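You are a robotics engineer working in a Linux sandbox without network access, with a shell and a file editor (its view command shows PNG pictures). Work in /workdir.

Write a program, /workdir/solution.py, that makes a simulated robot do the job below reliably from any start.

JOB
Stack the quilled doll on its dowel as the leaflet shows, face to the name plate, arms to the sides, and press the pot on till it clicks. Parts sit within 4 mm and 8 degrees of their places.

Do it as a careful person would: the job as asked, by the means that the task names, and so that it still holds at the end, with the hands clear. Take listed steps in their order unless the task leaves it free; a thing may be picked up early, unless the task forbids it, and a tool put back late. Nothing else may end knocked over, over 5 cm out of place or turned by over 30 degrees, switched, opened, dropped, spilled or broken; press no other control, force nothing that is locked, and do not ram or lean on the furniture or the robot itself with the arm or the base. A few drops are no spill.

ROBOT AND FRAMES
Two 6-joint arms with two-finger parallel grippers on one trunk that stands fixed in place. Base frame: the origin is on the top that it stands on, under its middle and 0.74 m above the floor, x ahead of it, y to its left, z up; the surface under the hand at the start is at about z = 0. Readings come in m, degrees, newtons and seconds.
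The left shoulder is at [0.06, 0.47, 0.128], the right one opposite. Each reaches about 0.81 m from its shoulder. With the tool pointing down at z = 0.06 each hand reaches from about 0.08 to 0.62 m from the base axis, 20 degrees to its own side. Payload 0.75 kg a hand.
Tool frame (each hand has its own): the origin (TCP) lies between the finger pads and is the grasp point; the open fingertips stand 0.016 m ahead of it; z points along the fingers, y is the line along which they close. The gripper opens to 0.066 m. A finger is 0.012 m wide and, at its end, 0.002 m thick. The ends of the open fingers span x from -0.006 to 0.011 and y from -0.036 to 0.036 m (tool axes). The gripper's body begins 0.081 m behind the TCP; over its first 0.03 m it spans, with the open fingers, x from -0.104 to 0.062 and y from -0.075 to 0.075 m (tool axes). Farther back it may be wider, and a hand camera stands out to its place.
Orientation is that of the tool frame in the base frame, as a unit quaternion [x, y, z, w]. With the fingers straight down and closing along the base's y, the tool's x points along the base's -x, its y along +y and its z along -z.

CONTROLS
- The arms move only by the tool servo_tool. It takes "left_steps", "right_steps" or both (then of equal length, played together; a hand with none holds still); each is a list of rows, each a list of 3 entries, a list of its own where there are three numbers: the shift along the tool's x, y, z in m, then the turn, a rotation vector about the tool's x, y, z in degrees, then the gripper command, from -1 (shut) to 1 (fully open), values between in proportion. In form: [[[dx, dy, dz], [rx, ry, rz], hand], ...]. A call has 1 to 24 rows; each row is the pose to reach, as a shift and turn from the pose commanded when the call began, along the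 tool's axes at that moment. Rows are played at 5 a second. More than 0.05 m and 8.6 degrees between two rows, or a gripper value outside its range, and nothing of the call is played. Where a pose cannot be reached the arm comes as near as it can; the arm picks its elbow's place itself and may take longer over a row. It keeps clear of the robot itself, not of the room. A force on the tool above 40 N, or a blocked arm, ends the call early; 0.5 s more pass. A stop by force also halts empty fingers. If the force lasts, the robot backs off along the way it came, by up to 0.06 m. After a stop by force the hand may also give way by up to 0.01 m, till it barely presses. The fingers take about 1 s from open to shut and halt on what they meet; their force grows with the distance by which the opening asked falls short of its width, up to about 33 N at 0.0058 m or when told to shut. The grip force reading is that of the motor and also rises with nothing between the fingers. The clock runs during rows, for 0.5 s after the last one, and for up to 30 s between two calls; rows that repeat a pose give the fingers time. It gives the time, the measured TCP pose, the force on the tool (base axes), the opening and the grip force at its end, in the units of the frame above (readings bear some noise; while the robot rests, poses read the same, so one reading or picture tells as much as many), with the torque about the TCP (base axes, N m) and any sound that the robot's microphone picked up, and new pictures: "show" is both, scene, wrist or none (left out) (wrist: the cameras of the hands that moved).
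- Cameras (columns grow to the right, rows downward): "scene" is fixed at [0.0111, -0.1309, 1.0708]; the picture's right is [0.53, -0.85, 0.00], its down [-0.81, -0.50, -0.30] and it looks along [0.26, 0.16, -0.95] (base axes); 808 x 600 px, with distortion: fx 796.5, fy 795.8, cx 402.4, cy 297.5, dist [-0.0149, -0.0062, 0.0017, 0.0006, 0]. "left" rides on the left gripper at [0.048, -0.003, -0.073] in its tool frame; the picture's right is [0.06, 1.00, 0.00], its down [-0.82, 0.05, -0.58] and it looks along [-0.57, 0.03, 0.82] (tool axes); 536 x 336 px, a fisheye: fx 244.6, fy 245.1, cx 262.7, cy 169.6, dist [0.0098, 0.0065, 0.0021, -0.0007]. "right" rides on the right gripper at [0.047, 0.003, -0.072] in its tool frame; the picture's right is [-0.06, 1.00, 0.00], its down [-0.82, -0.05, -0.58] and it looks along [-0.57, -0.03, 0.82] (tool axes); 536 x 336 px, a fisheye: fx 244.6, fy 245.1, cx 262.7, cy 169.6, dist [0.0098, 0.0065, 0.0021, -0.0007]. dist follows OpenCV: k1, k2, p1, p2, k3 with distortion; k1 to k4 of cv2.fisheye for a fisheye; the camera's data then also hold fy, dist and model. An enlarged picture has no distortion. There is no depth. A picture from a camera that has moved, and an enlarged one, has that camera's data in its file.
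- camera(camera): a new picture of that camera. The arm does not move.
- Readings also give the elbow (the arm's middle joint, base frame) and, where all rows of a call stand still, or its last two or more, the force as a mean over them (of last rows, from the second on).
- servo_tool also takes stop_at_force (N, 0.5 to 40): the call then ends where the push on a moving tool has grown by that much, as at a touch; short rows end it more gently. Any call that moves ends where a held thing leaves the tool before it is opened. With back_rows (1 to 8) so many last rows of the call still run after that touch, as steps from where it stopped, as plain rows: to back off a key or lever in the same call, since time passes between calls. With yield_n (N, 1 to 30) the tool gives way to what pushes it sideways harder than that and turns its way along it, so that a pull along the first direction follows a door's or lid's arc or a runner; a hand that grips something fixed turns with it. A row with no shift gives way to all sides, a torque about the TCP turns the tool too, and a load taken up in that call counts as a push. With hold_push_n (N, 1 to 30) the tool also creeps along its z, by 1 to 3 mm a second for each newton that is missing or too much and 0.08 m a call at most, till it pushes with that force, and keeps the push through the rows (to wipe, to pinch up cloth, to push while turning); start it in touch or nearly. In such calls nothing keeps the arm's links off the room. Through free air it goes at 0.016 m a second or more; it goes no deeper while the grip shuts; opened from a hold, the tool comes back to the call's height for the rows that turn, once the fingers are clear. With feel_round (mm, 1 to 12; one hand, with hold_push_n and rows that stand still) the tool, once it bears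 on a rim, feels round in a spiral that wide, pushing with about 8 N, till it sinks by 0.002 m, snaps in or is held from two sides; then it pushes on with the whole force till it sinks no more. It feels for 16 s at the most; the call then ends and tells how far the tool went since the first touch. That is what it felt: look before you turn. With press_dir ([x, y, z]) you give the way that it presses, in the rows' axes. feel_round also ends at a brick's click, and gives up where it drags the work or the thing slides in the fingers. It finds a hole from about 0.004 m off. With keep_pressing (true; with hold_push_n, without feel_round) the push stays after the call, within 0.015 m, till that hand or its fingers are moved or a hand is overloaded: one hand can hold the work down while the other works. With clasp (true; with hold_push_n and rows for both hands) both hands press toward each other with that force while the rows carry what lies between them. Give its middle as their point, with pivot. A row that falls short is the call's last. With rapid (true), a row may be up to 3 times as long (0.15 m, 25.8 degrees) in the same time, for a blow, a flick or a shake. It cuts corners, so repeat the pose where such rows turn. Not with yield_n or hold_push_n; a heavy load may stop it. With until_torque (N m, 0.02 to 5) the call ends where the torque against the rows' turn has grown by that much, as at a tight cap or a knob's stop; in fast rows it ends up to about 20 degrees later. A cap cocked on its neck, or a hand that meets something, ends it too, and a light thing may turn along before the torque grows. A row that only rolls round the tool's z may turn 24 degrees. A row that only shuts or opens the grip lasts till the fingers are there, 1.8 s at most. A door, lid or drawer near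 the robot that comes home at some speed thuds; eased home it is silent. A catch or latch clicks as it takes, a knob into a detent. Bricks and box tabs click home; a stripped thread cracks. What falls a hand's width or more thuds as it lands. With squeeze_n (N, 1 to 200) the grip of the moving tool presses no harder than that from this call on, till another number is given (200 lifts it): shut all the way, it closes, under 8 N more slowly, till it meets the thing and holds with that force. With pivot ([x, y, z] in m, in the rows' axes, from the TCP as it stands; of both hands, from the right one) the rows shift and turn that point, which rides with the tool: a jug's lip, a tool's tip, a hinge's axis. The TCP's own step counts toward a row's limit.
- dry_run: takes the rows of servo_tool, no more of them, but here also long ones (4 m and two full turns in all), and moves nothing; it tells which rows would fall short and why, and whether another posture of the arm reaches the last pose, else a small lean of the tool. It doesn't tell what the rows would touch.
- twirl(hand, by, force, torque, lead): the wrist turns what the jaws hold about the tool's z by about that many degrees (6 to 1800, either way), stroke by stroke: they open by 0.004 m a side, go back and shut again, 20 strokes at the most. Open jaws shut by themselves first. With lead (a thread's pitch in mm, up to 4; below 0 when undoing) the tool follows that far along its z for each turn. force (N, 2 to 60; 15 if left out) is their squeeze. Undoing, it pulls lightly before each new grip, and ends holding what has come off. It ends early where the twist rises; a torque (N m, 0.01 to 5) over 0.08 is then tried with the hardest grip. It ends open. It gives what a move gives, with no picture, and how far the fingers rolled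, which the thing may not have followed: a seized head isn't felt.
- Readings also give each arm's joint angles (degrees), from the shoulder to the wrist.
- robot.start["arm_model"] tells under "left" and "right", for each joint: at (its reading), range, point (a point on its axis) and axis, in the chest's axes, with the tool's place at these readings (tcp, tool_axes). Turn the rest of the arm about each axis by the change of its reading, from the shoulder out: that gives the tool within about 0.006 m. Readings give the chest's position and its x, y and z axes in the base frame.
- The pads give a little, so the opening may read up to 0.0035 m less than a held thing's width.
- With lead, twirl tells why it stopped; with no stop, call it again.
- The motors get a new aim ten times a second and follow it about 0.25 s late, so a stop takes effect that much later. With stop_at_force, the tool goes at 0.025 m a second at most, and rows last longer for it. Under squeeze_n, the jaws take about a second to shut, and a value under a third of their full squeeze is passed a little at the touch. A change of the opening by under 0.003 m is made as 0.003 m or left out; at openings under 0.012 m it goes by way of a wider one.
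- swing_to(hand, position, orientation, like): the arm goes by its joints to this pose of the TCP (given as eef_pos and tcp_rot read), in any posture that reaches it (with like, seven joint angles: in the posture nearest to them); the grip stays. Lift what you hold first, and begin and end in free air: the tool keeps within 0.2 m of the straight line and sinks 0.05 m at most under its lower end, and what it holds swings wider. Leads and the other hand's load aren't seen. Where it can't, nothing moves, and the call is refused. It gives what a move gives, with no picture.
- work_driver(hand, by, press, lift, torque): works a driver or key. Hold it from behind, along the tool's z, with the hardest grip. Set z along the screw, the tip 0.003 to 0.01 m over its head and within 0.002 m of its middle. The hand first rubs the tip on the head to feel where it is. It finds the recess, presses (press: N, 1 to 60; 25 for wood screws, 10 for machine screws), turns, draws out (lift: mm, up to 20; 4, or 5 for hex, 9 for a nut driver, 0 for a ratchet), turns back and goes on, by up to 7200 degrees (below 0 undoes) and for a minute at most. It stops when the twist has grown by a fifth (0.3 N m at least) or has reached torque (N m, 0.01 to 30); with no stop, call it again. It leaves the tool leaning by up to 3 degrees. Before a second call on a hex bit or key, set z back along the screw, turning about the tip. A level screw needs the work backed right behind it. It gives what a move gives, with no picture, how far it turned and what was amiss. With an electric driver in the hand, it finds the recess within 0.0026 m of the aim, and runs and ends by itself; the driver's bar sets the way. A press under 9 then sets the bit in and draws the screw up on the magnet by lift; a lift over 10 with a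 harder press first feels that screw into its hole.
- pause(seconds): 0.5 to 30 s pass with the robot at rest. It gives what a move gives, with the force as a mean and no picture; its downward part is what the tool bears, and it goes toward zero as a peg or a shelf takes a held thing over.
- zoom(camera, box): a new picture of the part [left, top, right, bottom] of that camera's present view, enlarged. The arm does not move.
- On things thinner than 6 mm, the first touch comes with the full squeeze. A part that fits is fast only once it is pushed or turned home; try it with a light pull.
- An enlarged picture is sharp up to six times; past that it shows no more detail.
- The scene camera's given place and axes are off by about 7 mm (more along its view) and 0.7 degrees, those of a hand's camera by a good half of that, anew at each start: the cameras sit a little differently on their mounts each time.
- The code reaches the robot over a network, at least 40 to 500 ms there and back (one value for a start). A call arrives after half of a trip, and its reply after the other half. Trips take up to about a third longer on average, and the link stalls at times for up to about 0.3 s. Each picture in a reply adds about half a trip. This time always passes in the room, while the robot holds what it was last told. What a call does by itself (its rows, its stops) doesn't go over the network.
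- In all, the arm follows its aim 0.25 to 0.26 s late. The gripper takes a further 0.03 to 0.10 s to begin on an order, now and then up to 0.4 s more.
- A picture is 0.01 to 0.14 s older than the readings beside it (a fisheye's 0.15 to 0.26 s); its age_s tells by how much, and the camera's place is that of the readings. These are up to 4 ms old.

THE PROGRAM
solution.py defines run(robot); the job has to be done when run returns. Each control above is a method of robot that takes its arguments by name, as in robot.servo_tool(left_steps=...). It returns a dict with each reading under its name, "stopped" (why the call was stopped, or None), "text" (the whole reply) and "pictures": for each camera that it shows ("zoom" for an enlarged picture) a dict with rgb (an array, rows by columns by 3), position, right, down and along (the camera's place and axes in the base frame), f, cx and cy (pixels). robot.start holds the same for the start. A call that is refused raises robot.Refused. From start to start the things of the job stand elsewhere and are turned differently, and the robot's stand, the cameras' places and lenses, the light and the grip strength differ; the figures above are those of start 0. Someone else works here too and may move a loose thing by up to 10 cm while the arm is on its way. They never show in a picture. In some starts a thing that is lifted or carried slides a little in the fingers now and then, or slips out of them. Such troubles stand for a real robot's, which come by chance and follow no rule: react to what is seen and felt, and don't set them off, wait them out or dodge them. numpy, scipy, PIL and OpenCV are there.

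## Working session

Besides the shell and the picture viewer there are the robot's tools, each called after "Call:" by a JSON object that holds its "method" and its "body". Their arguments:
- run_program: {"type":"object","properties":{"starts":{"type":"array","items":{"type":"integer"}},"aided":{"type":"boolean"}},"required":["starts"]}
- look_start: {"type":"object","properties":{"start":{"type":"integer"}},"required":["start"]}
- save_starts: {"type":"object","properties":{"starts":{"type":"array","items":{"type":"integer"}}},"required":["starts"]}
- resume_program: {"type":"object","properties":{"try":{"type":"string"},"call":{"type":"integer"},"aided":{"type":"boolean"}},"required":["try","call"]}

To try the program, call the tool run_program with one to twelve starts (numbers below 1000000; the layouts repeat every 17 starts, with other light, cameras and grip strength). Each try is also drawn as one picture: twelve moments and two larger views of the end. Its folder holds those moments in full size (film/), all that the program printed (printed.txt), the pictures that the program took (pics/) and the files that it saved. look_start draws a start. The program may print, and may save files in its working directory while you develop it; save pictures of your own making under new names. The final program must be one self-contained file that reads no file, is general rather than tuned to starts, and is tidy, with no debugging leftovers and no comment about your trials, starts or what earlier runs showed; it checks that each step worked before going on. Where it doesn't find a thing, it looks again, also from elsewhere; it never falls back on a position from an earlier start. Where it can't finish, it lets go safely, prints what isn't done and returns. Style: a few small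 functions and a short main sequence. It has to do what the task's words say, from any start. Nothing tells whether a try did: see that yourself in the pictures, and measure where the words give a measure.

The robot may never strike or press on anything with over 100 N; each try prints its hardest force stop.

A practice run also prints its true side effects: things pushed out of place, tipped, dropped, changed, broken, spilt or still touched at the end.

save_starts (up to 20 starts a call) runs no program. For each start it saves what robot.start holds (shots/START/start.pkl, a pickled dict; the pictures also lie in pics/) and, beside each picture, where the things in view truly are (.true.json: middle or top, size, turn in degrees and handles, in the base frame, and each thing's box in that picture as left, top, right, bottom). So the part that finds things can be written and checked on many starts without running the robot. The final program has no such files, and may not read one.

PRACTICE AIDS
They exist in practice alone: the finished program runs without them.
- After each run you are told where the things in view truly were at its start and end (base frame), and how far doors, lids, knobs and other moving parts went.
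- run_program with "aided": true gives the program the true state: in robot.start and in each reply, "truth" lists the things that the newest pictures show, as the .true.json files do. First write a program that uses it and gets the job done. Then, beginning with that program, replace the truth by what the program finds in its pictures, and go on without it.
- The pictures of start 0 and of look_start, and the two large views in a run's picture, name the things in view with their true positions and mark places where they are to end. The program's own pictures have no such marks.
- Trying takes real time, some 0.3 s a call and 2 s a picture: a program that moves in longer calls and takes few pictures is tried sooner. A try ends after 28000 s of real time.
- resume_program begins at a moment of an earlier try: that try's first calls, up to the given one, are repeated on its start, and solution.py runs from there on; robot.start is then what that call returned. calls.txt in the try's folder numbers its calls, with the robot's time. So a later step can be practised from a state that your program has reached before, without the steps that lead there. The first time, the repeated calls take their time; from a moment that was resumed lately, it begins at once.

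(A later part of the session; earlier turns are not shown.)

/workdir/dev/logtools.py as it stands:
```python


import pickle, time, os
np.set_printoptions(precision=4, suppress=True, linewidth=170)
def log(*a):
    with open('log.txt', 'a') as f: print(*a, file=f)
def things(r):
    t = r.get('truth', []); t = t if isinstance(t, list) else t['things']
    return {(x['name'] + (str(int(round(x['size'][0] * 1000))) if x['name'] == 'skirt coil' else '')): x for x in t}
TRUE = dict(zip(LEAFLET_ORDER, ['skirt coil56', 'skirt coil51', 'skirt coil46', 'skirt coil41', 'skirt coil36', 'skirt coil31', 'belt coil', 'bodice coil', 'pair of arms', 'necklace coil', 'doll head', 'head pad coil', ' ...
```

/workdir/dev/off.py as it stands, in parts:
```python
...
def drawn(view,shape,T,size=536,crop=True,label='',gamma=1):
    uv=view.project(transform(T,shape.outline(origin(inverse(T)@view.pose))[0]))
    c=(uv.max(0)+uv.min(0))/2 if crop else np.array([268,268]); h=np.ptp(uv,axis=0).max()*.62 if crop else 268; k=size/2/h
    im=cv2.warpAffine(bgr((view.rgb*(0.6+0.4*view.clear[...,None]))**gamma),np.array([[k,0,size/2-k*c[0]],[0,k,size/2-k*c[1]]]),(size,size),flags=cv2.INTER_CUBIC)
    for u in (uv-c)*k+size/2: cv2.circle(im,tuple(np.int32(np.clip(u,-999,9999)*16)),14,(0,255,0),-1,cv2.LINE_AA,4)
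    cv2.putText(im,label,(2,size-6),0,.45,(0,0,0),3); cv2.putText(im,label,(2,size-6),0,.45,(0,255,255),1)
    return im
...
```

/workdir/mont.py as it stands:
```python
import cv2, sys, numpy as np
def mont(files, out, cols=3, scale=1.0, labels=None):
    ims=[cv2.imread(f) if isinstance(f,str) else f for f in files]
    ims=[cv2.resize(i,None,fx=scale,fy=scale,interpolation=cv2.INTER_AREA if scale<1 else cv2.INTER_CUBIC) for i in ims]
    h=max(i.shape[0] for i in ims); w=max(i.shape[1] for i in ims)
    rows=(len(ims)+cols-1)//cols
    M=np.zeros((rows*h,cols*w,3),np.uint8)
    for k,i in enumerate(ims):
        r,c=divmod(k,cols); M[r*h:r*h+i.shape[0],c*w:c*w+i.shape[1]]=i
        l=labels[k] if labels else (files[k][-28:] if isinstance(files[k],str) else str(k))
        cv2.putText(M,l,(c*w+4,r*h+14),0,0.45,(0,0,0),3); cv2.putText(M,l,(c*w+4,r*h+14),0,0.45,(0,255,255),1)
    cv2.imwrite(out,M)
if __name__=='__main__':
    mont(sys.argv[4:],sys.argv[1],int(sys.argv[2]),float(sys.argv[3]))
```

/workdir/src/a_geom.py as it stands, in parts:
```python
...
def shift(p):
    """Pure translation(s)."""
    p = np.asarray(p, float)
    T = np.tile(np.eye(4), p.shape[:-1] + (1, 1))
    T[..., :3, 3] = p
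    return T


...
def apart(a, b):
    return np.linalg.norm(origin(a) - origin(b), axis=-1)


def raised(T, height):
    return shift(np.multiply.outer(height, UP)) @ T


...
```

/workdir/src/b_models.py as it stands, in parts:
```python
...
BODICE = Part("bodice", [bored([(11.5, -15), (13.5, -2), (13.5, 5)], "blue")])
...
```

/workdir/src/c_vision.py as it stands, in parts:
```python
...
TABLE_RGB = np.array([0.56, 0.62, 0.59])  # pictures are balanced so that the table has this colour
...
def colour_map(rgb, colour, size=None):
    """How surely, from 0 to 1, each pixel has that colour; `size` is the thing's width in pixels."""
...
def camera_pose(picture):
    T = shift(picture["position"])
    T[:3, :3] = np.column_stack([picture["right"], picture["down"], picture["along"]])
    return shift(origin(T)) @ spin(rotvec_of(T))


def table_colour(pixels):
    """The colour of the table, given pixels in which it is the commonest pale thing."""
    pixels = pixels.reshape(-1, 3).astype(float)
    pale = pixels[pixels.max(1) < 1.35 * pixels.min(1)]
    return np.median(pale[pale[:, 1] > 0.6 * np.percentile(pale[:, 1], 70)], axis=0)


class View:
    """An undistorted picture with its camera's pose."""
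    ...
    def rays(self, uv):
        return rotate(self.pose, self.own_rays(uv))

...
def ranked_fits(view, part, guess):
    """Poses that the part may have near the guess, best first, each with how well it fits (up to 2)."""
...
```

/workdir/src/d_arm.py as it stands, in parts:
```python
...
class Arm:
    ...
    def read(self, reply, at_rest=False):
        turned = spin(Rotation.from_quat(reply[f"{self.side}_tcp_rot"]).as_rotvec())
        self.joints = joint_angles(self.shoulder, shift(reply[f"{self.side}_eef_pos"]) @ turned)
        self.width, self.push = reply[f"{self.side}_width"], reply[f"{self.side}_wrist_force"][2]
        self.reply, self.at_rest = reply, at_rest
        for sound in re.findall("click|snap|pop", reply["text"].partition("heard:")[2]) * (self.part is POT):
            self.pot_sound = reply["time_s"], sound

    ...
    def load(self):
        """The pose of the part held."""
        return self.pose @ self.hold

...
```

Call:
{"method": "run_program", "body": {"starts": [115,125,131,133,136,147,151,152]}}

```text
start 115: the program ran to its end; ended at 955 s after 641 calls; force stops 0; side effects: none; picture: runs/031_start115/film.png
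truly, at the start (base frame, m): doll stand middle [0.264, -0.066, 0.09], turned -82.0 degrees; skirt coil middle [0.192, 0.282, 0.005], turned -4.0 degrees; skirt coil middle [0.225, 0.062, 0.013], turned -90.0 degrees; skirt coil middle [0.324, 0.261, 0.005], turned 151.0 degrees; skirt coil middle [0.077, 0.1, 0.005], turned -131.0 degrees; skirt coil middle [0.285, 0.175, 0.013], turned 71.0 degrees; skirt coil middle [0.226, 0.179, 0.013], turned 35.0 degrees; belt coil middle [0.256, -0.182, 0.013], turned -150.0 degrees; bodice coil middle [0.282, -0.419, 0.01], turned -161.0 degrees; pair of arms middle [0.389, -0.257, 0.026], turned -176.0 degrees; necklace coil middle [0.191, -0.428, 0.005], turned -31.0 degrees; doll head middle [0.352, -0.313, 0.021], turned -169.0 degrees; head pad coil middle [0.335, -0.199, 0.013], turned 166.0 degrees; water pot middle [0.29, -0.26, 0.024], turned -90.0 degrees; board of doll parts middle [0.29, -0.26, 0.004], turned -90.0 degrees; board of skirt coils middle [0.29, 0.11, 0.004], turned -90.0 degrees
truly, at the end (base frame, m): doll stand middle [0.265, -0.067, 0.09], turned -82.0 degrees; skirt coil middle [0.265, -0.067, 0.029], turned -98.0 degrees; skirt coil middle [0.265, -0.067, 0.039], turned 121.0 degrees; skirt coil middle [0.265, -0.066, 0.049], turned 95.0 degrees; skirt coil middle [0.265, -0.066, 0.059], turned 25.0 degrees; skirt coil middle [0.265, -0.067, 0.069], turned 21.0 degrees; skirt coil middle [0.265, -0.067, 0.078], turned 165.0 degrees; belt coil middle [0.265, -0.067, 0.088], turned -118.0 degrees; bodice coil middle [0.265, -0.067, 0.103], turned 118.0 degrees; pair of arms middle [0.265, -0.067, 0.131], turned 98.0 degrees; necklace coil middle [0.265, -0.067, 0.128], turned 133.0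 degrees; doll head middle [0.269, -0.066, 0.145], turned -83.0 degrees; head pad coil middle [0.265, -0.066, 0.163], turned 155.0 degrees; water pot middle [0.265, -0.067, 0.184], turned -152.0 degrees; board of doll parts middle [0.29, -0.26, 0.004], turned -90.0 degrees; board of skirt coils middle [0.289, 0.111, 0.004], turned -90.0 degrees

start 125: the program ran to its end; ended at 1269 s after 649 calls; force stops 0; side effects: none; picture: runs/031_start125/film.png
truly, at the start (base frame, m): doll stand middle [0.125, -0.011, 0.09], turned -99.0 degrees; skirt coil middle [0.235, 0.337, 0.005], turned 20.0 degrees; skirt coil middle [0.13, 0.093, 0.013], turned 8.0 degrees; skirt coil middle [0.259, 0.046, 0.009], turned 53.0 degrees; skirt coil middle [0.037, 0.197, 0.005], turned -149.0 degrees; skirt coil middle [0.163, 0.218, 0.013], turned -53.0 degrees; skirt coil middle [0.155, 0.313, 0.005], turned -56.0 degrees; belt coil middle [0.144, -0.128, 0.013], turned -169.0 degrees; bodice coil middle [0.157, -0.262, 0.018], turned -10.0 degrees; pair of arms middle [0.398, -0.281, 0.018], turned -81.0 degrees; necklace coil middle [0.283, -0.156, 0.013], turned -93.0 degrees; doll head middle [0.27, -0.087, 0.013], turned 131.0 degrees; head pad coil middle [0.163, -0.356, 0.005], turned 29.0 degrees; water pot middle [0.203, -0.219, 0.024], turned -93.0 degrees; doll leaflet middle [0.421, 0.125, 0.133], turned -86.0 degrees; board of doll parts middle [0.203, -0.219, 0.004], turned -93.0 degrees
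truly, at the end (base frame, m): doll stand middle [0.125, -0.012, 0.09], turned -99.0 degrees; skirt coil middle [0.125, -0.013, 0.029], turned 142.0 degrees; skirt coil middle [0.125, -0.013, 0.039], turned 22.0 degrees; skirt coil middle [0.125, -0.013, 0.049], turned 13.0 degrees; skirt coil middle [0.125, -0.013, 0.059], turned 23.0 degrees; skirt coil middle [0.125, -0.013, 0.069], turned 118.0 degrees; skirt coil middle [0.125, -0.013, 0.078], turned 110.0 degrees; belt coil middle [0.125, -0.013, 0.088], turned -8.0 degrees; bodice coil middle [0.125, -0.013, 0.103], turned -80.0 degrees; pair of arms middle [0.125, -0.013, 0.131], turned -97.0 degrees; necklace coil middle [0.125, -0.012, 0.128], turned -19.0 degrees; doll head middle [0.129, -0.013, 0.145], turned -100.0 degrees; head pad coil middle [0.125, -0.013, 0.163], turned -66.0 degrees; water pot middle [0.125, -0.012, 0.184], turned 177.0 degrees; board of doll parts middle [0.203, -0.217, 0.004], turned -94.0 degrees; doll leaflet middle [0.421, 0.125, 0.133], turned -86.0 degrees

start 131: the program ran to its end; ended at 1162 s after 661 calls; force stops 0; side effects: none; picture: runs/031_start131/film.png
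truly, at the start (base frame, m): doll stand middle [0.187, -0.045, 0.09], turned -93.0 degrees; skirt coil middle [0.06, 0.168, 0.005], turned -118.0 degrees; skirt coil middle [0.131, 0.067, 0.01], turned 40.0 degrees; skirt coil middle [0.258, 0.318, 0.005], turned -13.0 degrees; skirt coil middle [0.062, 0.278, 0.005], turned 123.0 degrees; skirt coil middle [0.308, -0.069, 0.005], turned -57.0 degrees; skirt coil middle [0.302, 0.119, 0.013], turned 22.0 degrees; belt coil middle [0.209, -0.165, 0.013], turned 109.0 degrees; bodice coil middle [0.329, -0.13, 0.018], turned -83.0 degrees; pair of arms middle [0.345, -0.318, 0.022], turned 144.0 degrees; necklace coil middle [0.129, -0.353, 0.005], turned -57.0 degrees; doll head middle [0.35, -0.001, 0.013], turned 84.0 degrees; head pad coil middle [0.442, -0.159, 0.005], turned -85.0 degrees; water pot middle [0.24, -0.21, 0.024], turned -90.0 degrees; doll leaflet middle [0.493, 0.114, 0.133], turned -90.0 degrees; board of skirt coils middle [0.259, 0.141, 0.004], turned -94.0 degrees
truly, at the end (base frame, m): doll stand middle [0.186, -0.049, 0.09], turned -93.0 degrees; skirt coil middle [0.186, -0.049, 0.029], turned 95.0 degrees; skirt coil middle [0.187, -0.049, 0.039], turned 88.0 degrees; skirt coil middle [0.186, -0.049, 0.049], turned 1.0 degrees; skirt coil middle [0.186, -0.049, 0.059], turned -69.0 degrees; skirt coil middle [0.187, -0.049, 0.069], turned -46.0 degrees; skirt coil middle [0.187, -0.049, 0.078], turned -118.0 degrees; belt coil middle [0.186, -0.048, 0.088], turned -97.0 degrees; bodice coil middle [0.187, -0.048, 0.103], turned -65.0 degrees; pair of arms middle [0.187, -0.049, 0.131], turned -91.0 degrees; necklace coil middle [0.186, -0.048, 0.128], turned 169.0 degrees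; doll head middle [0.19, -0.048, 0.145], turned -92.0 degrees; head pad coil middle [0.187, -0.048, 0.163], turned -51.0 degrees; water pot middle [0.186, -0.049, 0.184], turned -164.0 degrees; board of doll parts middle [0.24, -0.211, 0.004], turned -90.0 degrees; board of skirt coils middle [0.26, 0.137, 0.004], turned -94.0 degrees

start 133: the program ran to its end; ended at 1153 s after 722 calls; force stops 0; side effects: none; picture: runs/031_start133/film.png
truly, at the start (base frame, m): doll stand middle [0.176, -0.037, 0.09], turned -91.0 degrees; skirt coil middle [0.319, 0.169, 0.013], turned 16.0 degrees; skirt coil middle [0.124, 0.077, 0.013], turned -57.0 degrees; skirt coil middle [0.338, 0.284, 0.005], turned -59.0 degrees; skirt coil middle [0.286, -0.058, 0.005], turned 99.0 degrees; skirt coil middle [0.243, 0.105, 0.013], turned -5.0 degrees; skirt coil middle [0.128, 0.186, 0.013], turned 15.0 degrees; belt coil middle [0.228, -0.152, 0.013], turned -28.0 degrees; bodice coil middle [0.417, -0.248, 0.01], turned 132.0 degrees; pair of arms middle [0.309, 0.027, 0.019], turned -29.0 degrees; necklace coil middle [0.376, -0.186, 0.005], turned -88.0 degrees; doll head middle [0.206, -0.339, 0.013], turned 108.0 degrees; head pad coil middle [0.343, -0.298, 0.013], turned -154.0 degrees; water pot middle [0.24, -0.21, 0.024], turned -90.0 degrees; board of doll parts middle [0.24, -0.21, 0.004], turned -90.0 degrees; doll leaflet middle [0.503, 0.083, 0.133], turned -94.0 degrees
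truly, at the end (base frame, m): doll stand middle [0.174, -0.042, 0.09], turned -91.0 degrees; skirt coil middle [0.174, -0.043, 0.029], turned -22.0 degrees; skirt coil middle [0.174, -0.042, 0.039], turned -29.0 degrees; skirt coil middle [0.173, -0.042, 0.049], turned 130.0 degrees; skirt coil middle [0.173, -0.042, 0.059], turned 91.0 degrees; skirt coil middle [0.174, -0.042, 0.069], turned -143.0 degrees; skirt coil middle [0.174, -0.042, 0.078], turned -138.0 degrees; belt coil middle [0.174, -0.042, 0.088], turned -71.0 degrees; bodice coil middle [0.174, -0.042, 0.103], turned 175.0 degrees; pair of arms middle [0.174, -0.042, 0.131], turned -90.0 degrees; necklace coil middle [0.174, -0.042, 0.128], turned 162.0 degrees; doll head middle [0.177, -0.042, 0.145], turned -87.0 degrees; head pad coil middle [0.174, -0.042, 0.163], turned -160.0 degrees; water pot middle [0.174, -0.042, 0.184], turned -151.0 degrees; board of doll parts middle [0.24, -0.211, 0.004], turned -90.0 degrees; board of skirt coils middle [0.223, 0.144, 0.004], turned -90.0 degrees
Setback: the head needs another grip.

start 136: the program ran to its end; ended at 1613 s after 826 calls; force stops 0; side effects: none; picture: runs/031_start136/film.png
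truly, at the start (base frame, m): doll stand middle [0.25, -0.075, 0.09], turned -90.0 degrees; skirt coil middle [0.277, 0.177, 0.013], turned 3.0 degrees; skirt coil middle [0.267, 0.021, 0.013], turned -13.0 degrees; skirt coil middle [0.085, 0.126, 0.005], turned -112.0 degrees; skirt coil middle [0.386, 0.066, 0.013], turned 19.0 degrees; skirt coil middle [0.314, -0.161, 0.012], turned 163.0 degrees; skirt coil middle [0.255, 0.253, 0.005], turned -90.0 degrees; belt coil middle [0.22, -0.2, 0.013], turned -90.0 degrees; bodice coil middle [0.399, -0.381, 0.013], turned 18.0 degrees; pair of arms middle [0.444, -0.25, 0.018], turned 101.0 degrees; necklace coil middle [0.394, -0.058, 0.005], turned 96.0 degrees; doll head middle [0.352, -0.418, 0.013], turned 143.0 degrees; head pad coil middle [0.415, -0.133, 0.005], turned 172.0 degrees; water pot middle [0.29, -0.26, 0.024], turned -90.0 degrees; board of doll parts middle [0.29, -0.26, 0.004], turned -90.0 degrees; board of skirt coils middle [0.29, 0.11, 0.004], turned -90.0 degrees
truly, at the end (base frame, m): doll stand middle [0.256, -0.066, 0.09], turned -91.0 degrees; skirt coil middle [0.256, -0.066, 0.029], turned 13.0 degrees; skirt coil middle [0.256, -0.067, 0.039], turned -111.0 degrees; skirt coil middle [0.256, -0.067, 0.049], turned 87.0 degrees; skirt coil middle [0.256, -0.067, 0.059], turned -51.0 degrees; skirt coil middle [0.257, -0.067, 0.069], turned 14.0 degrees; skirt coil middle [0.256, -0.066, 0.079], turned 50.0 degrees; belt coil middle [0.256, -0.066, 0.089], turned 4.0 degrees; bodice coil middle [0.296, -0.1, 0.034], turned 94.0 degrees; pair of arms middle [0.444, -0.25, 0.018], turned 101.0 degrees; necklace coil middle [0.394, -0.058, 0.005], turned 96.0 degrees; doll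 head middle [0.352, -0.418, 0.013], turned 143.0 degrees; head pad coil middle [0.415, -0.133, 0.005], turned 172.0 degrees; water pot middle [0.29, -0.26, 0.024], turned -90.0 degrees; board of doll parts middle [0.29, -0.26, 0.004], turned -90.0 degrees; board of skirt coils middle [0.29, 0.11, 0.004], turned -90.0 degrees
Setback: the teal skirt coil is not in view.
Setback: the stand cannot be found.
Setback: the right arm stopped in row 24 (right hand): the held thing left the tool; the commanded pose is now the measured one.
Setback: the stand cannot be found.
Setback: the stand cannot be found.
Setback: the stand cannot be found.
Setback: the stand cannot be found.
Setback: the stand cannot be found.
Setback: the stand cannot be found.
Setback: the stand cannot be found.
Stopping: the bodice could not be put in its place. Not in place: bodice, pair of arms, necklace, head, head pad, pot.

start 147: the program ran to its end; ended at 1102 s after 697 calls; force stops 0; side effects: none; picture: runs/031_start147/film.png
truly, at the start (base frame, m): doll stand middle [0.277, -0.025, 0.09], turned -89.0 degrees; skirt coil middle [0.392, 0.006, 0.005], turned 168.0 degrees; skirt coil middle [0.311, 0.102, 0.013], turned -114.0 degrees; skirt coil middle [0.336, 0.304, 0.005], turned -61.0 degrees; skirt coil middle [0.155, 0.137, 0.005], turned -133.0 degrees; skirt coil middle [0.185, 0.255, 0.005], turned 42.0 degrees; skirt coil middle [0.425, 0.174, 0.013], turned -58.0 degrees; belt coil middle [0.294, -0.138, 0.013], turned -159.0 degrees; bodice coil middle [0.47, -0.28, 0.013], turned 100.0 degrees; pair of arms middle [0.539, -0.217, 0.018], turned -113.0 degrees; necklace coil middle [0.416, -0.205, 0.013], turned 142.0 degrees; doll head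 middle [0.319, -0.346, 0.013], turned -175.0 degrees; head pad coil middle [0.418, -0.124, 0.013], turned -62.0 degrees; water pot middle [0.34, -0.21, 0.024], turned -90.0 degrees; board of skirt coils middle [0.34, 0.16, 0.004], turned -90.0 degrees; board of doll parts middle [0.34, -0.21, 0.004], turned -90.0 degrees
truly, at the end (base frame, m): doll stand middle [0.277, -0.025, 0.09], turned -89.0 degrees; skirt coil middle [0.277, -0.026, 0.029], turned 66.0 degrees; skirt coil middle [0.277, -0.025, 0.039], turned 119.0 degrees; skirt coil middle [0.277, -0.025, 0.049], turned -57.0 degrees; skirt coil middle [0.277, -0.025, 0.059], turned 102.0 degrees; skirt coil middle [0.277, -0.026, 0.069], turned -134.0 degrees; skirt coil middle [0.277, -0.026, 0.078], turned 154.0 degrees; belt coil middle [0.277, -0.026, 0.088], turned 90.0 degrees; bodice coil middle [0.277, -0.026, 0.103], turned -111.0 degrees; pair of arms middle [0.277, -0.026, 0.131], turned -90.0 degrees; necklace coil middle [0.277, -0.026, 0.128], turned 120.0 degrees; doll head middle [0.281, -0.026, 0.145], turned -90.0 degrees; head pad coil middle [0.277, -0.026, 0.163], turned -162.0 degrees; water pot middle [0.277, -0.025, 0.184], turned 154.0 degrees; board of doll parts middle [0.34, -0.21, 0.004], turned -90.0 degrees; board of skirt coils middle [0.34, 0.16, 0.004], turned -90.0 degrees

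start 151: the program ran to its end; ended at 1278 s after 686 calls; force stops 0; side effects: none; picture: runs/031_start151/film.png
truly, at the start (base frame, m): doll stand middle [0.207, -0.039, 0.09], turned -97.0 degrees; skirt coil middle [0.328, 0.196, 0.013], turned 62.0 degrees; skirt coil middle [0.188, 0.121, 0.013], turned 149.0 degrees; skirt coil middle [0.32, 0.021, 0.005], turned -172.0 degrees; skirt coil middle [0.222, 0.345, 0.005], turned -56.0 degrees; skirt coil middle [0.073, 0.19, 0.005], turned 44.0 degrees; skirt coil middle [0.315, 0.123, 0.013], turned -106.0 degrees; belt coil middle [0.193, -0.184, 0.013], turned -180.0 degrees; bodice coil middle [0.327, -0.07, 0.01], turned 58.0 degrees; pair of arms middle [0.196, -0.34, 0.021], turned -82.0 degrees; necklace coil middle [0.285, -0.261, 0.013], turned -78.0 degrees; doll head middle [0.24, -0.143, 0.021], turned 172.0 degrees; head pad coil middle [0.36, -0.261, 0.009], turned -180.0 degrees; water pot middle [0.246, -0.218, 0.024], turned -88.0 degrees; doll leaflet middle [0.502, 0.114, 0.133], turned -88.0 degrees; board of skirt coils middle [0.237, 0.174, 0.004], turned -92.0 degrees
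truly, at the end (base frame, m): doll stand middle [0.207, -0.042, 0.09], turned -98.0 degrees; skirt coil middle [0.207, -0.042, 0.029], turned 24.0 degrees; skirt coil middle [0.207, -0.042, 0.039], turned 24.0 degrees; skirt coil middle [0.207, -0.042, 0.049], turned -178.0 degrees; skirt coil middle [0.207, -0.042, 0.059], turned -3.0 degrees; skirt coil middle [0.207, -0.042, 0.069], turned -114.0 degrees; skirt coil middle [0.207, -0.042, 0.078], turned 108.0 degrees; belt coil middle [0.207, -0.042, 0.088], turned -26.0 degrees; bodice coil middle [0.207, -0.042, 0.103], turned 82.0 degrees; pair of arms middle [0.207, -0.042, 0.131], turned 82.0 degrees; necklace coil middle [0.207, -0.042, 0.128], turned -138.0 degrees; doll head middle [0.21, -0.043, 0.145], turned -97.0 degrees; head pad coil middle [0.207, -0.042, 0.163], turned -63.0 degrees; water pot middle [0.207, -0.042, 0.184], turned 105.0 degrees; board of doll parts middle [0.246, -0.217, 0.004], turned -88.0 degrees; board of skirt coils middle [0.237, 0.174, 0.004], turned -92.0 degrees

start 152: the program ran to its end; ended at 1146 s after 772 calls; force stops 0; side effects: none; picture: runs/031_start152/film.png
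truly, at the start (base frame, m): doll stand middle [0.291, -0.072, 0.09], turned -90.0 degrees; skirt coil middle [0.358, 0.074, 0.013], turned -73.0 degrees; skirt coil middle [0.263, 0.041, 0.013], turned 49.0 degrees; skirt coil middle [0.448, 0.015, 0.011], turned -125.0 degrees; skirt coil middle [0.429, -0.114, 0.005], turned 174.0 degrees; skirt coil middle [0.36, 0.232, 0.005], turned -64.0 degrees; skirt coil middle [0.208, 0.16, 0.005], turned 62.0 degrees; belt coil middle [0.286, -0.226, 0.013], turned -88.0 degrees; bodice coil middle [0.321, -0.334, 0.018], turned 35.0 degrees; pair of arms middle [0.474, -0.277, 0.022], turned -103.0 degrees; necklace coil middle [0.421, -0.277, 0.013], turned -178.0 degrees; doll head middle [0.414, -0.369, 0.021], turned 80.0 degrees; head pad coil middle [0.238, -0.439, 0.005], turned 104.0 degrees; water pot middle [0.358, -0.284, 0.024], turned -88.0 degrees; board of skirt coils middle [0.349, 0.111, 0.004], turned -86.0 degrees; doll leaflet middle [0.598, 0.04, 0.133], turned -90.0 degrees
truly, at the end (base frame, m): doll stand middle [0.235, -0.062, 0.09], turned -90.0 degrees; skirt coil middle [0.235, -0.062, 0.029], turned -33.0 degrees; skirt coil middle [0.235, -0.062, 0.039], turned -60.0 degrees; skirt coil middle [0.235, -0.062, 0.049], turned -164.0 degrees; skirt coil middle [0.235, -0.062, 0.059], turned -145.0 degrees; skirt coil middle [0.235, -0.062, 0.069], turned -62.0 degrees; skirt coil middle [0.235, -0.062, 0.078], turned -75.0 degrees; belt coil middle [0.234, -0.062, 0.088], turned 80.0 degrees; bodice coil middle [0.235, -0.062, 0.103], turned 53.0 degrees; pair of arms middle [0.234, -0.062, 0.131], turned -92.0 degrees; necklace coil middle [0.234, -0.062, 0.128], turned 158.0 degrees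; doll head middle [0.238, -0.062, 0.145], turned -90.0 degrees; water pot middle [0.235, -0.062, 0.184], turned 14.0 degrees; board of doll parts middle [0.358, -0.284, 0.004], turned -88.0 degrees; board of skirt coils middle [0.348, 0.11, 0.004], turned -86.0 degrees
```

```bash
cd /workdir; python - <<'E'
import re
L=[l.split() for l in open('runs/031_start136/calls.txt') if l[0].isdigit()]
s=''.join({'servo_tool':'s','pause':'','zoom':'Z'}[l[3]] for l in L)
print(re.sub('s+',lambda m:str(len(m.group())),s).replace('Z','.'), s.count('Z'))
E
ls runs/031_start136/pics/*zoom.png | wc -l; python mont.py v/a.png 6 0.42 $(ls runs/031_start136/pics/*zoom.png | sed -n '133,168p')
```

```text
3...1...1...1...1...1...1...1...2...1...1...1...1...1...1...1...2.1.2.1.3.3....2.2.3.2.2.2.1.2.2..2.5..1..2.5.12.3.7..3..2.7.12.2.2..1...1.5..2..2.5.12.1.6..1..2.5.11.2.6..2..1.5.9.4.5..2..2.5.9.3.6..2..2.5.9.1.1.6..2..1.5.3..1..1.5.3..2..3..1..4..1..2..1..1..1.2.7.3..3..3..3..1..3.4.2..3..1..3..3..3.4.1..3..3..3..3..1.4.3..3..3..1..3..3.2.3..1..3..3..3..3.2.3..3..3..3..1..3.4.2..3..1..3..3..3.4 247
247
```

View /workdir/v/a.png

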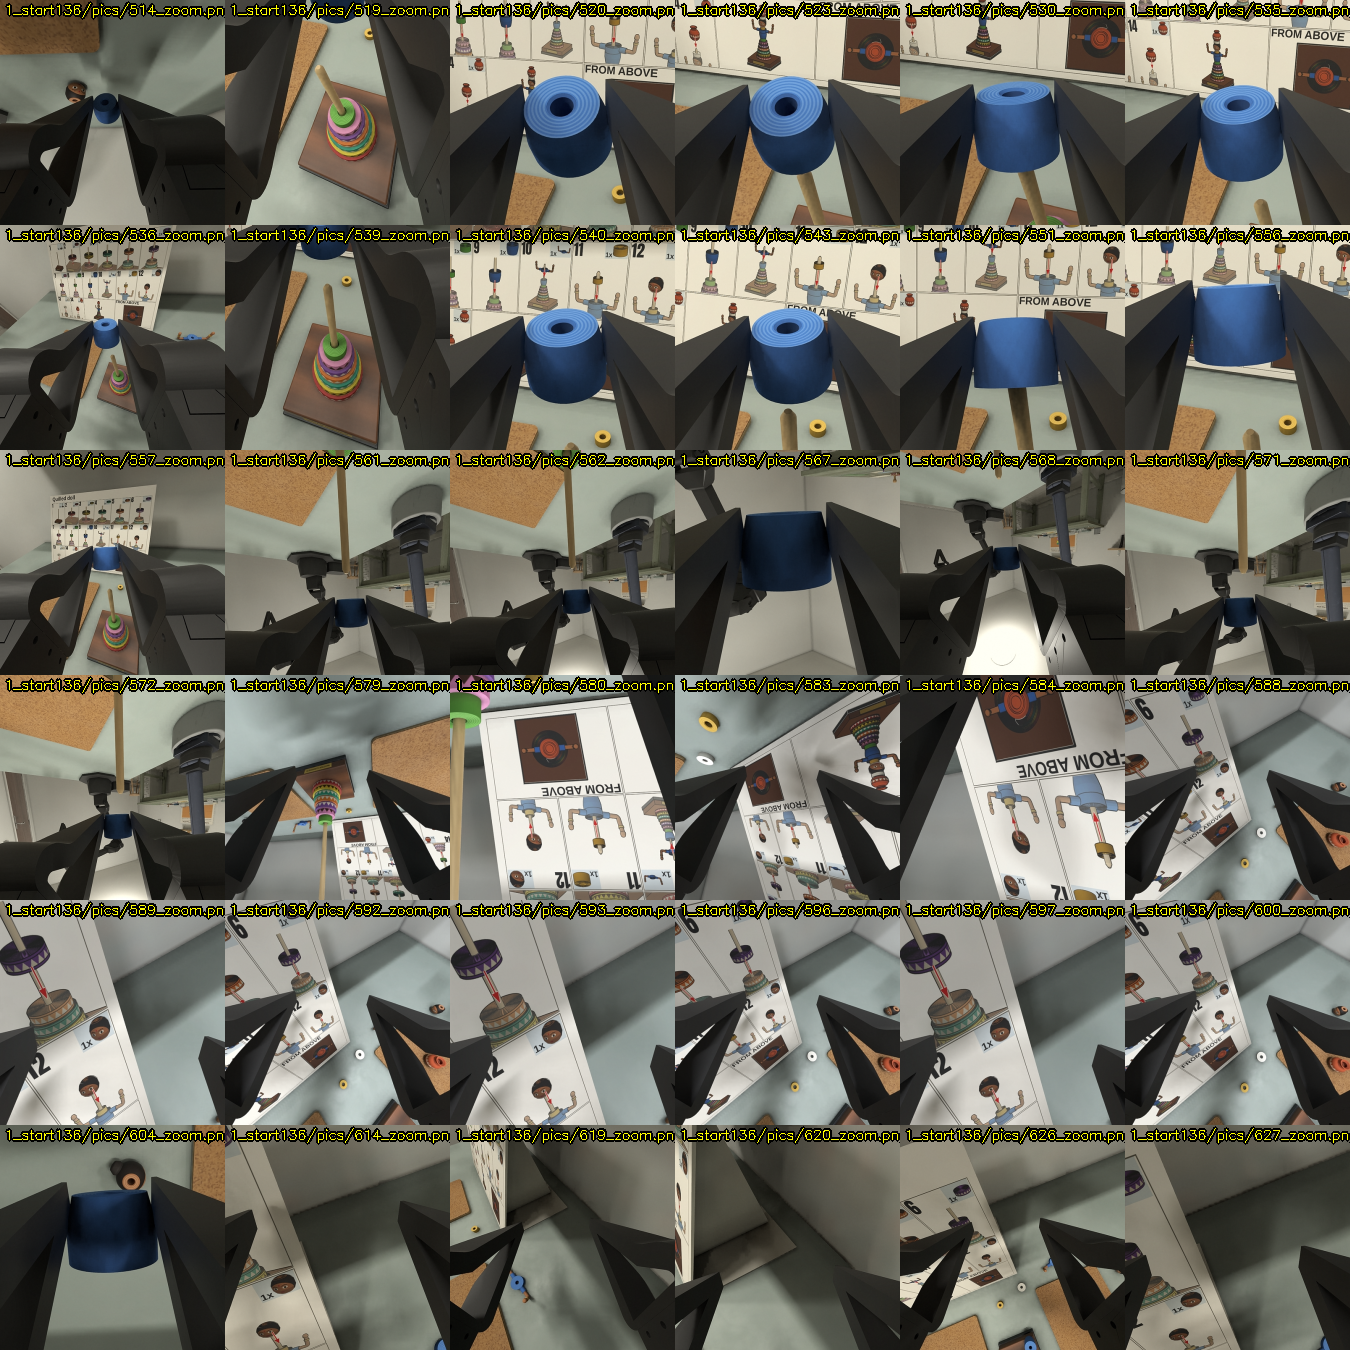

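```bash
cd /workdir && sed -n '120,194p' src/b_models.py; python mont.py v/a.png 3 0.75 runs/031_start136/pics/{50[0-9],520,523,530,543,551}_zoom.png
```

```text
def pair_of_arms():
    across = turn("x", 90)
    forearm = [(1, -2.6), (2.3, -1.6), (2.8, 0), (2.8, 23), (3.7, 25), (3.4, 28), (2, 30.3), (0.01, 31)]
    return Part("pair of arms", [
        bored([(13.5, -4.5), (13.5, 4.5)], "blue"),
        Lathe([(4.3, -24), (4.3, 24)], "blue", frame=across),
        Lathe([(2.8, -39), (2.8, 39)], "skin", frame=across),
        *(Lathe(forearm, "skin", frame=turn("z", side) @ shift([0, 40 * MM, 0]) @ turn("x", -2)) for side in (0, 180))
    ], period=180)


def doll_head():
    half = [(14, 2), (13.2, 5.8), (11.2, 9.6), (8, 13)]
    skull = bored([(r, -z) for r, z in half[::-1]] + half, "hair")
    bun = Lathe([(6.1, 12.5), (7.2, 15.6), (4.4, 20.4)], "hair", frame=raised(turn("y", -90), -0.6 * MM))
    around = np.linspace(0, 2 * np.pi, 14, endpoint=False)
    features = [(side + 12.5 * np.cos(around), z + high * np.sin(around))
                for side, z, high in ((-25.5, 0.5, 2.1), (25.5, 0.5, 2.1), (0, -7.2, 1))]
    sides, heights = np.array([(75, -13), (77.5, -9), (74, -4), (60, 2), (42, 5.8), (30, 7.2), (15, 8.25), (0, 8.55)]).T
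    z = 8.55 - 21 * np.linspace(-1, 1, 61) ** 2
    hairline = np.interp(z, heights, sides) * np.sign(np.arange(-30, 31)), z
    head = Part("head", [skull, bun], period=360, markings=[hairline, *features])
    x, y, z = head.points.T / MM
    head.paint[(abs(z) > 12.9) | (abs(np.degrees(np.arctan2(y, x))) < np.interp(z, heights, sides))] = "skin"
    return head


def water_pot():
    outside = [(9, -12.5), (13.5, -8.5), (15.5, -3.8), (15.5, 4.3), (12.3, 9.5), (7.3, 12.5), (7.3, 14.5), (10.5, 18.5)]
    inside = [(4, -12.5), (3.2, -11.7), (3.2, 0), (0, 0), (0, 8.8), (6, 8.8), (6, 15.3), (9, 18.5)]
    pot = Part("pot", [Lathe(outside, "clay", inside)], markings=[(np.arange(0, 360, 4), np.full(90, -3.6))])
    pot.paint[abs(pot.points[:, 2] + 1.6 * MM) < 2 * MM] = "pale"
    return pot


BODICE = Part("bodice", [bored([(11.5, -15), (13.5, -2), (13.5, 5)], "blue")])
ARMS, HEAD, POT = pair_of_arms(), doll_head(), water_pot()
LEAFLET_ORDER = [
    coil("red skirt coil", "red", 56), coil("yellow skirt coil", "yellow", 51),
    coil("teal skirt coil", "teal", 46), coil("orange skirt coil", "orange", 41),
    coil("purple skirt coil", "purple", 36), coil("pink skirt coil", "pink", 31),
    coil("belt", "green", 22), BODICE, ARMS, coil("necklace", "gold", 17, 9), HEAD,
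    coil("head pad", "white", 23, 9), POT]

BASE_HALF, BASE_TOP, DOWEL_TOP = 48 * MM, 22 * MM, 179 * MM
DOLL_FOOT = 24 * MM


def seat_height(part):
    """Height of the part's origin in the finished doll."""
    under = LEAFLET_ORDER[:LEAFLET_ORDER.index(part)]
    return DOLL_FOOT + sum(p.below + p.above for p in under) + part.below


class StandOutline:
    """The edges of the stand and of the parts on it, as seen from one place; x points to the name plate."""

    def __init__(self, stacked, eye):
        top = DOWEL_TOP / MM
        lathes = [Lathe([(3, 120), (3, top - 3), (1.4, top)], "wood")]
        for part in stacked:
            lathes.append(Lathe(part.lathes[0].outer / MM, part.colour, frame=shift(seat_height(part) * UP)))
        ledges, edges = [(BASE_HALF - 0.2 * MM, BASE_TOP - 0.8 * MM), (50 * MM, 7.5 * MM), (50 * MM, 0.5 * MM)], []
        for side in turn("z", [0, 90, 180, 270]):
            x, z = max(ledges, key=lambda ledge: (ledge[0] - eye @ side[:3, 0]) / (eye[2] - ledge[1]))
            points = transform(side, grid([x], np.linspace(-0.9 * x, 0.9 * x, 30), [z]))
            edges.append((points, np.tile(side[:3, 1], (len(points), 1))))
        self.edges = Solid(lathes, edges, 0.15).outline(eye)

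    def outline(self, _eye):
        return self.edges
```

View /workdir/v/a.png

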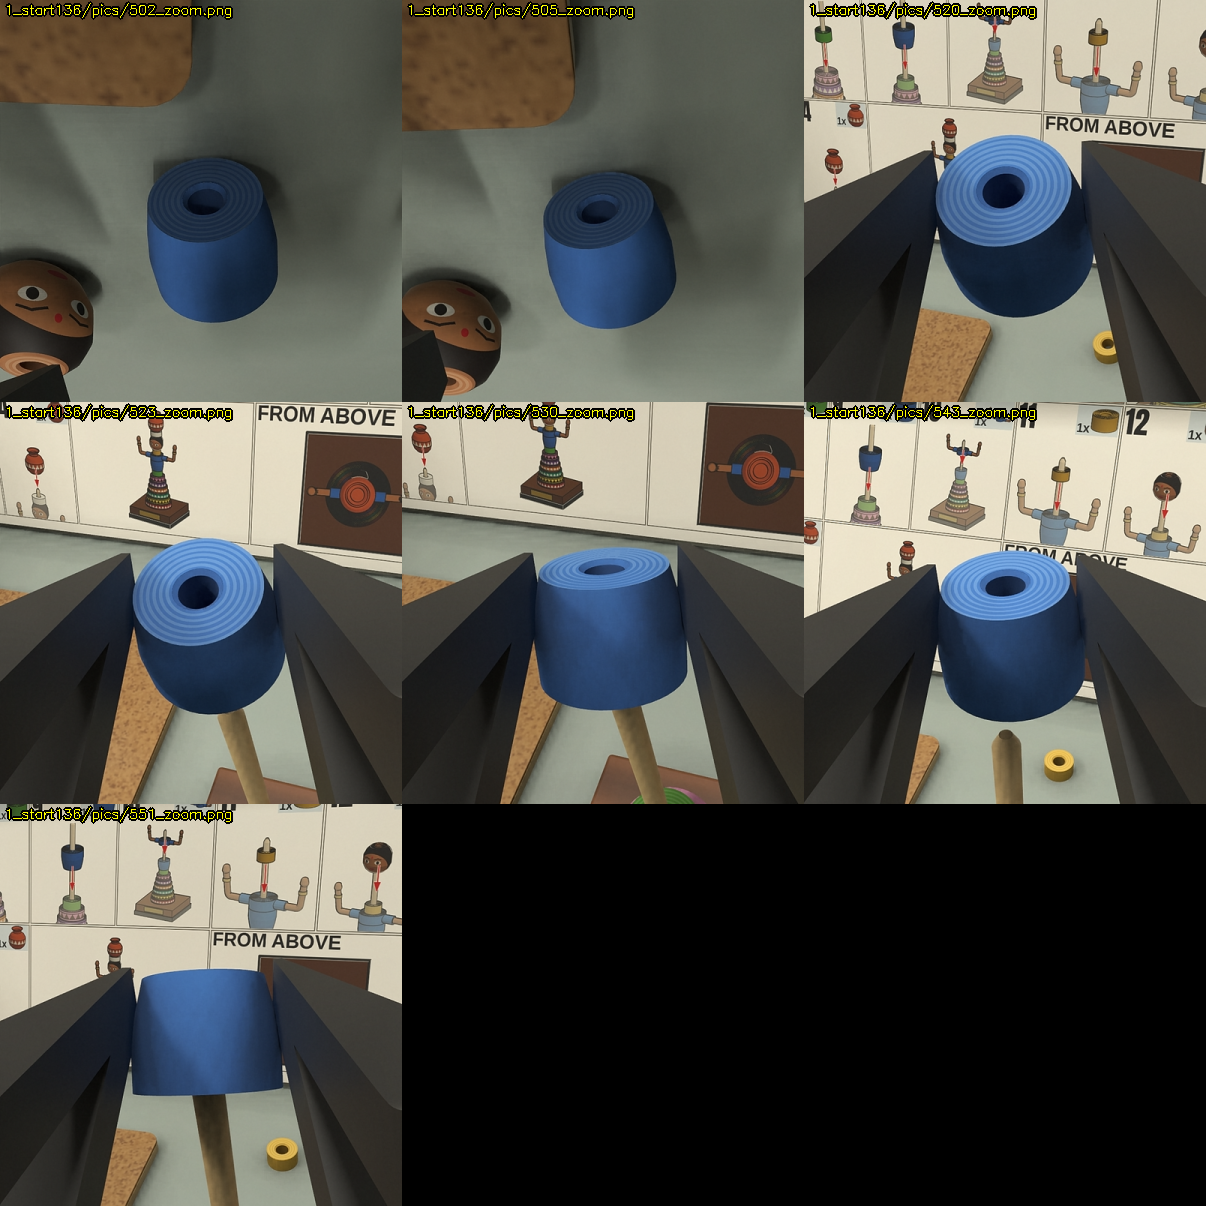

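```bash
cd /workdir
cat > dev/t46.py <<'E'
exec(open('/workdir/dev/off.py').read())
import json
def pic(run,n,ref):
    c=json.load(open(f'runs/{run}/pics/{n}_zoom.json')); c['rgb']=cv2.imread(f'runs/{run}/pics/{n}_zoom.png')[:,:,::-1].copy()
    r=cv2.imread(f'runs/{run}/pics/000_{ref}.png')[:,:,::-1]
    return View(c,raised(camera_pose(c),.03),TABLE_RGB/table_colour(r[:120,150:390]))
if __name__=='__main__':
  ims=[]
  for n,d in((502,.2),(505,.125),(513,.09),(520,.09),(523,.09),(530,.09),(543,.09),(551,.09),(604,.09)):
    v=pic('031_start136',n,'right'); m=colour_map(v.rgb,'blue')>.5; uv=np.argwhere(m).mean(0)[::-1]; d=v.f*.027/np.sqrt(m.sum())
    g=shift(v.eye+d*v.rays(uv)); F=ranked_fits(v,BODICE,g); f0,T0=F[0]
    f1,T1=next(((f,T) for f,T in F if T[:3,2]@T0[:3,2]<-.5),(0,T0))
    G=ranked_fits(v,BODICE,T1)
    print(n,'best %.2f toward %.2f d %.0f | other %.2f d %.0f | from other: %.2f toward %.2f'%(f0,-T0[:3,2]@v.rays(uv),1e3*apart(T0,v.pose),f1,1e3*apart(T1,v.pose),G[0][0],-G[0][1][:3,2]@v.rays(uv)))
    ims+=[drawn(v,BODICE,T,200,label='%d %.2f'%(n,f),gamma=.6) for f,T in((f0,T0),(f1,T1))]
  cv2.imwrite('v/a.png',np.vstack([np.hstack(ims[i:i+6]) for i in(0,6,12)]))
E
python dev/t46.py
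```

```text
502 best 1.37 toward 0.55 d 112 | other 0.00 d 112 | from other: 1.42 toward 0.54
505 best 1.34 toward 0.62 d 118 | other 0.00 d 118 | from other: 1.39 toward 0.52
513 best 1.46 toward -0.80 d 111 | other 1.15 d 99 | from other: 1.22 toward 0.71
520 best 1.24 toward 0.68 d 100 | other 0.00 d 100 | from other: 1.25 toward 0.68
523 best 1.27 toward 0.75 d 97 | other 0.00 d 97 | from other: 1.23 toward 0.55
530 best 1.13 toward -0.41 d 99 | other 1.05 d 93 | from other: 1.21 toward -0.10
543 best 1.31 toward 0.47 d 100 | other 0.00 d 100 | from other: 1.32 toward 0.40
551 best 1.52 toward 0.05 d 104 | other 1.09 d 94 | from other: 1.29 toward -0.08
604 best 1.49 toward -0.19 d 105 | other 0.00 d 105 | from other: 1.55 toward -0.19
```

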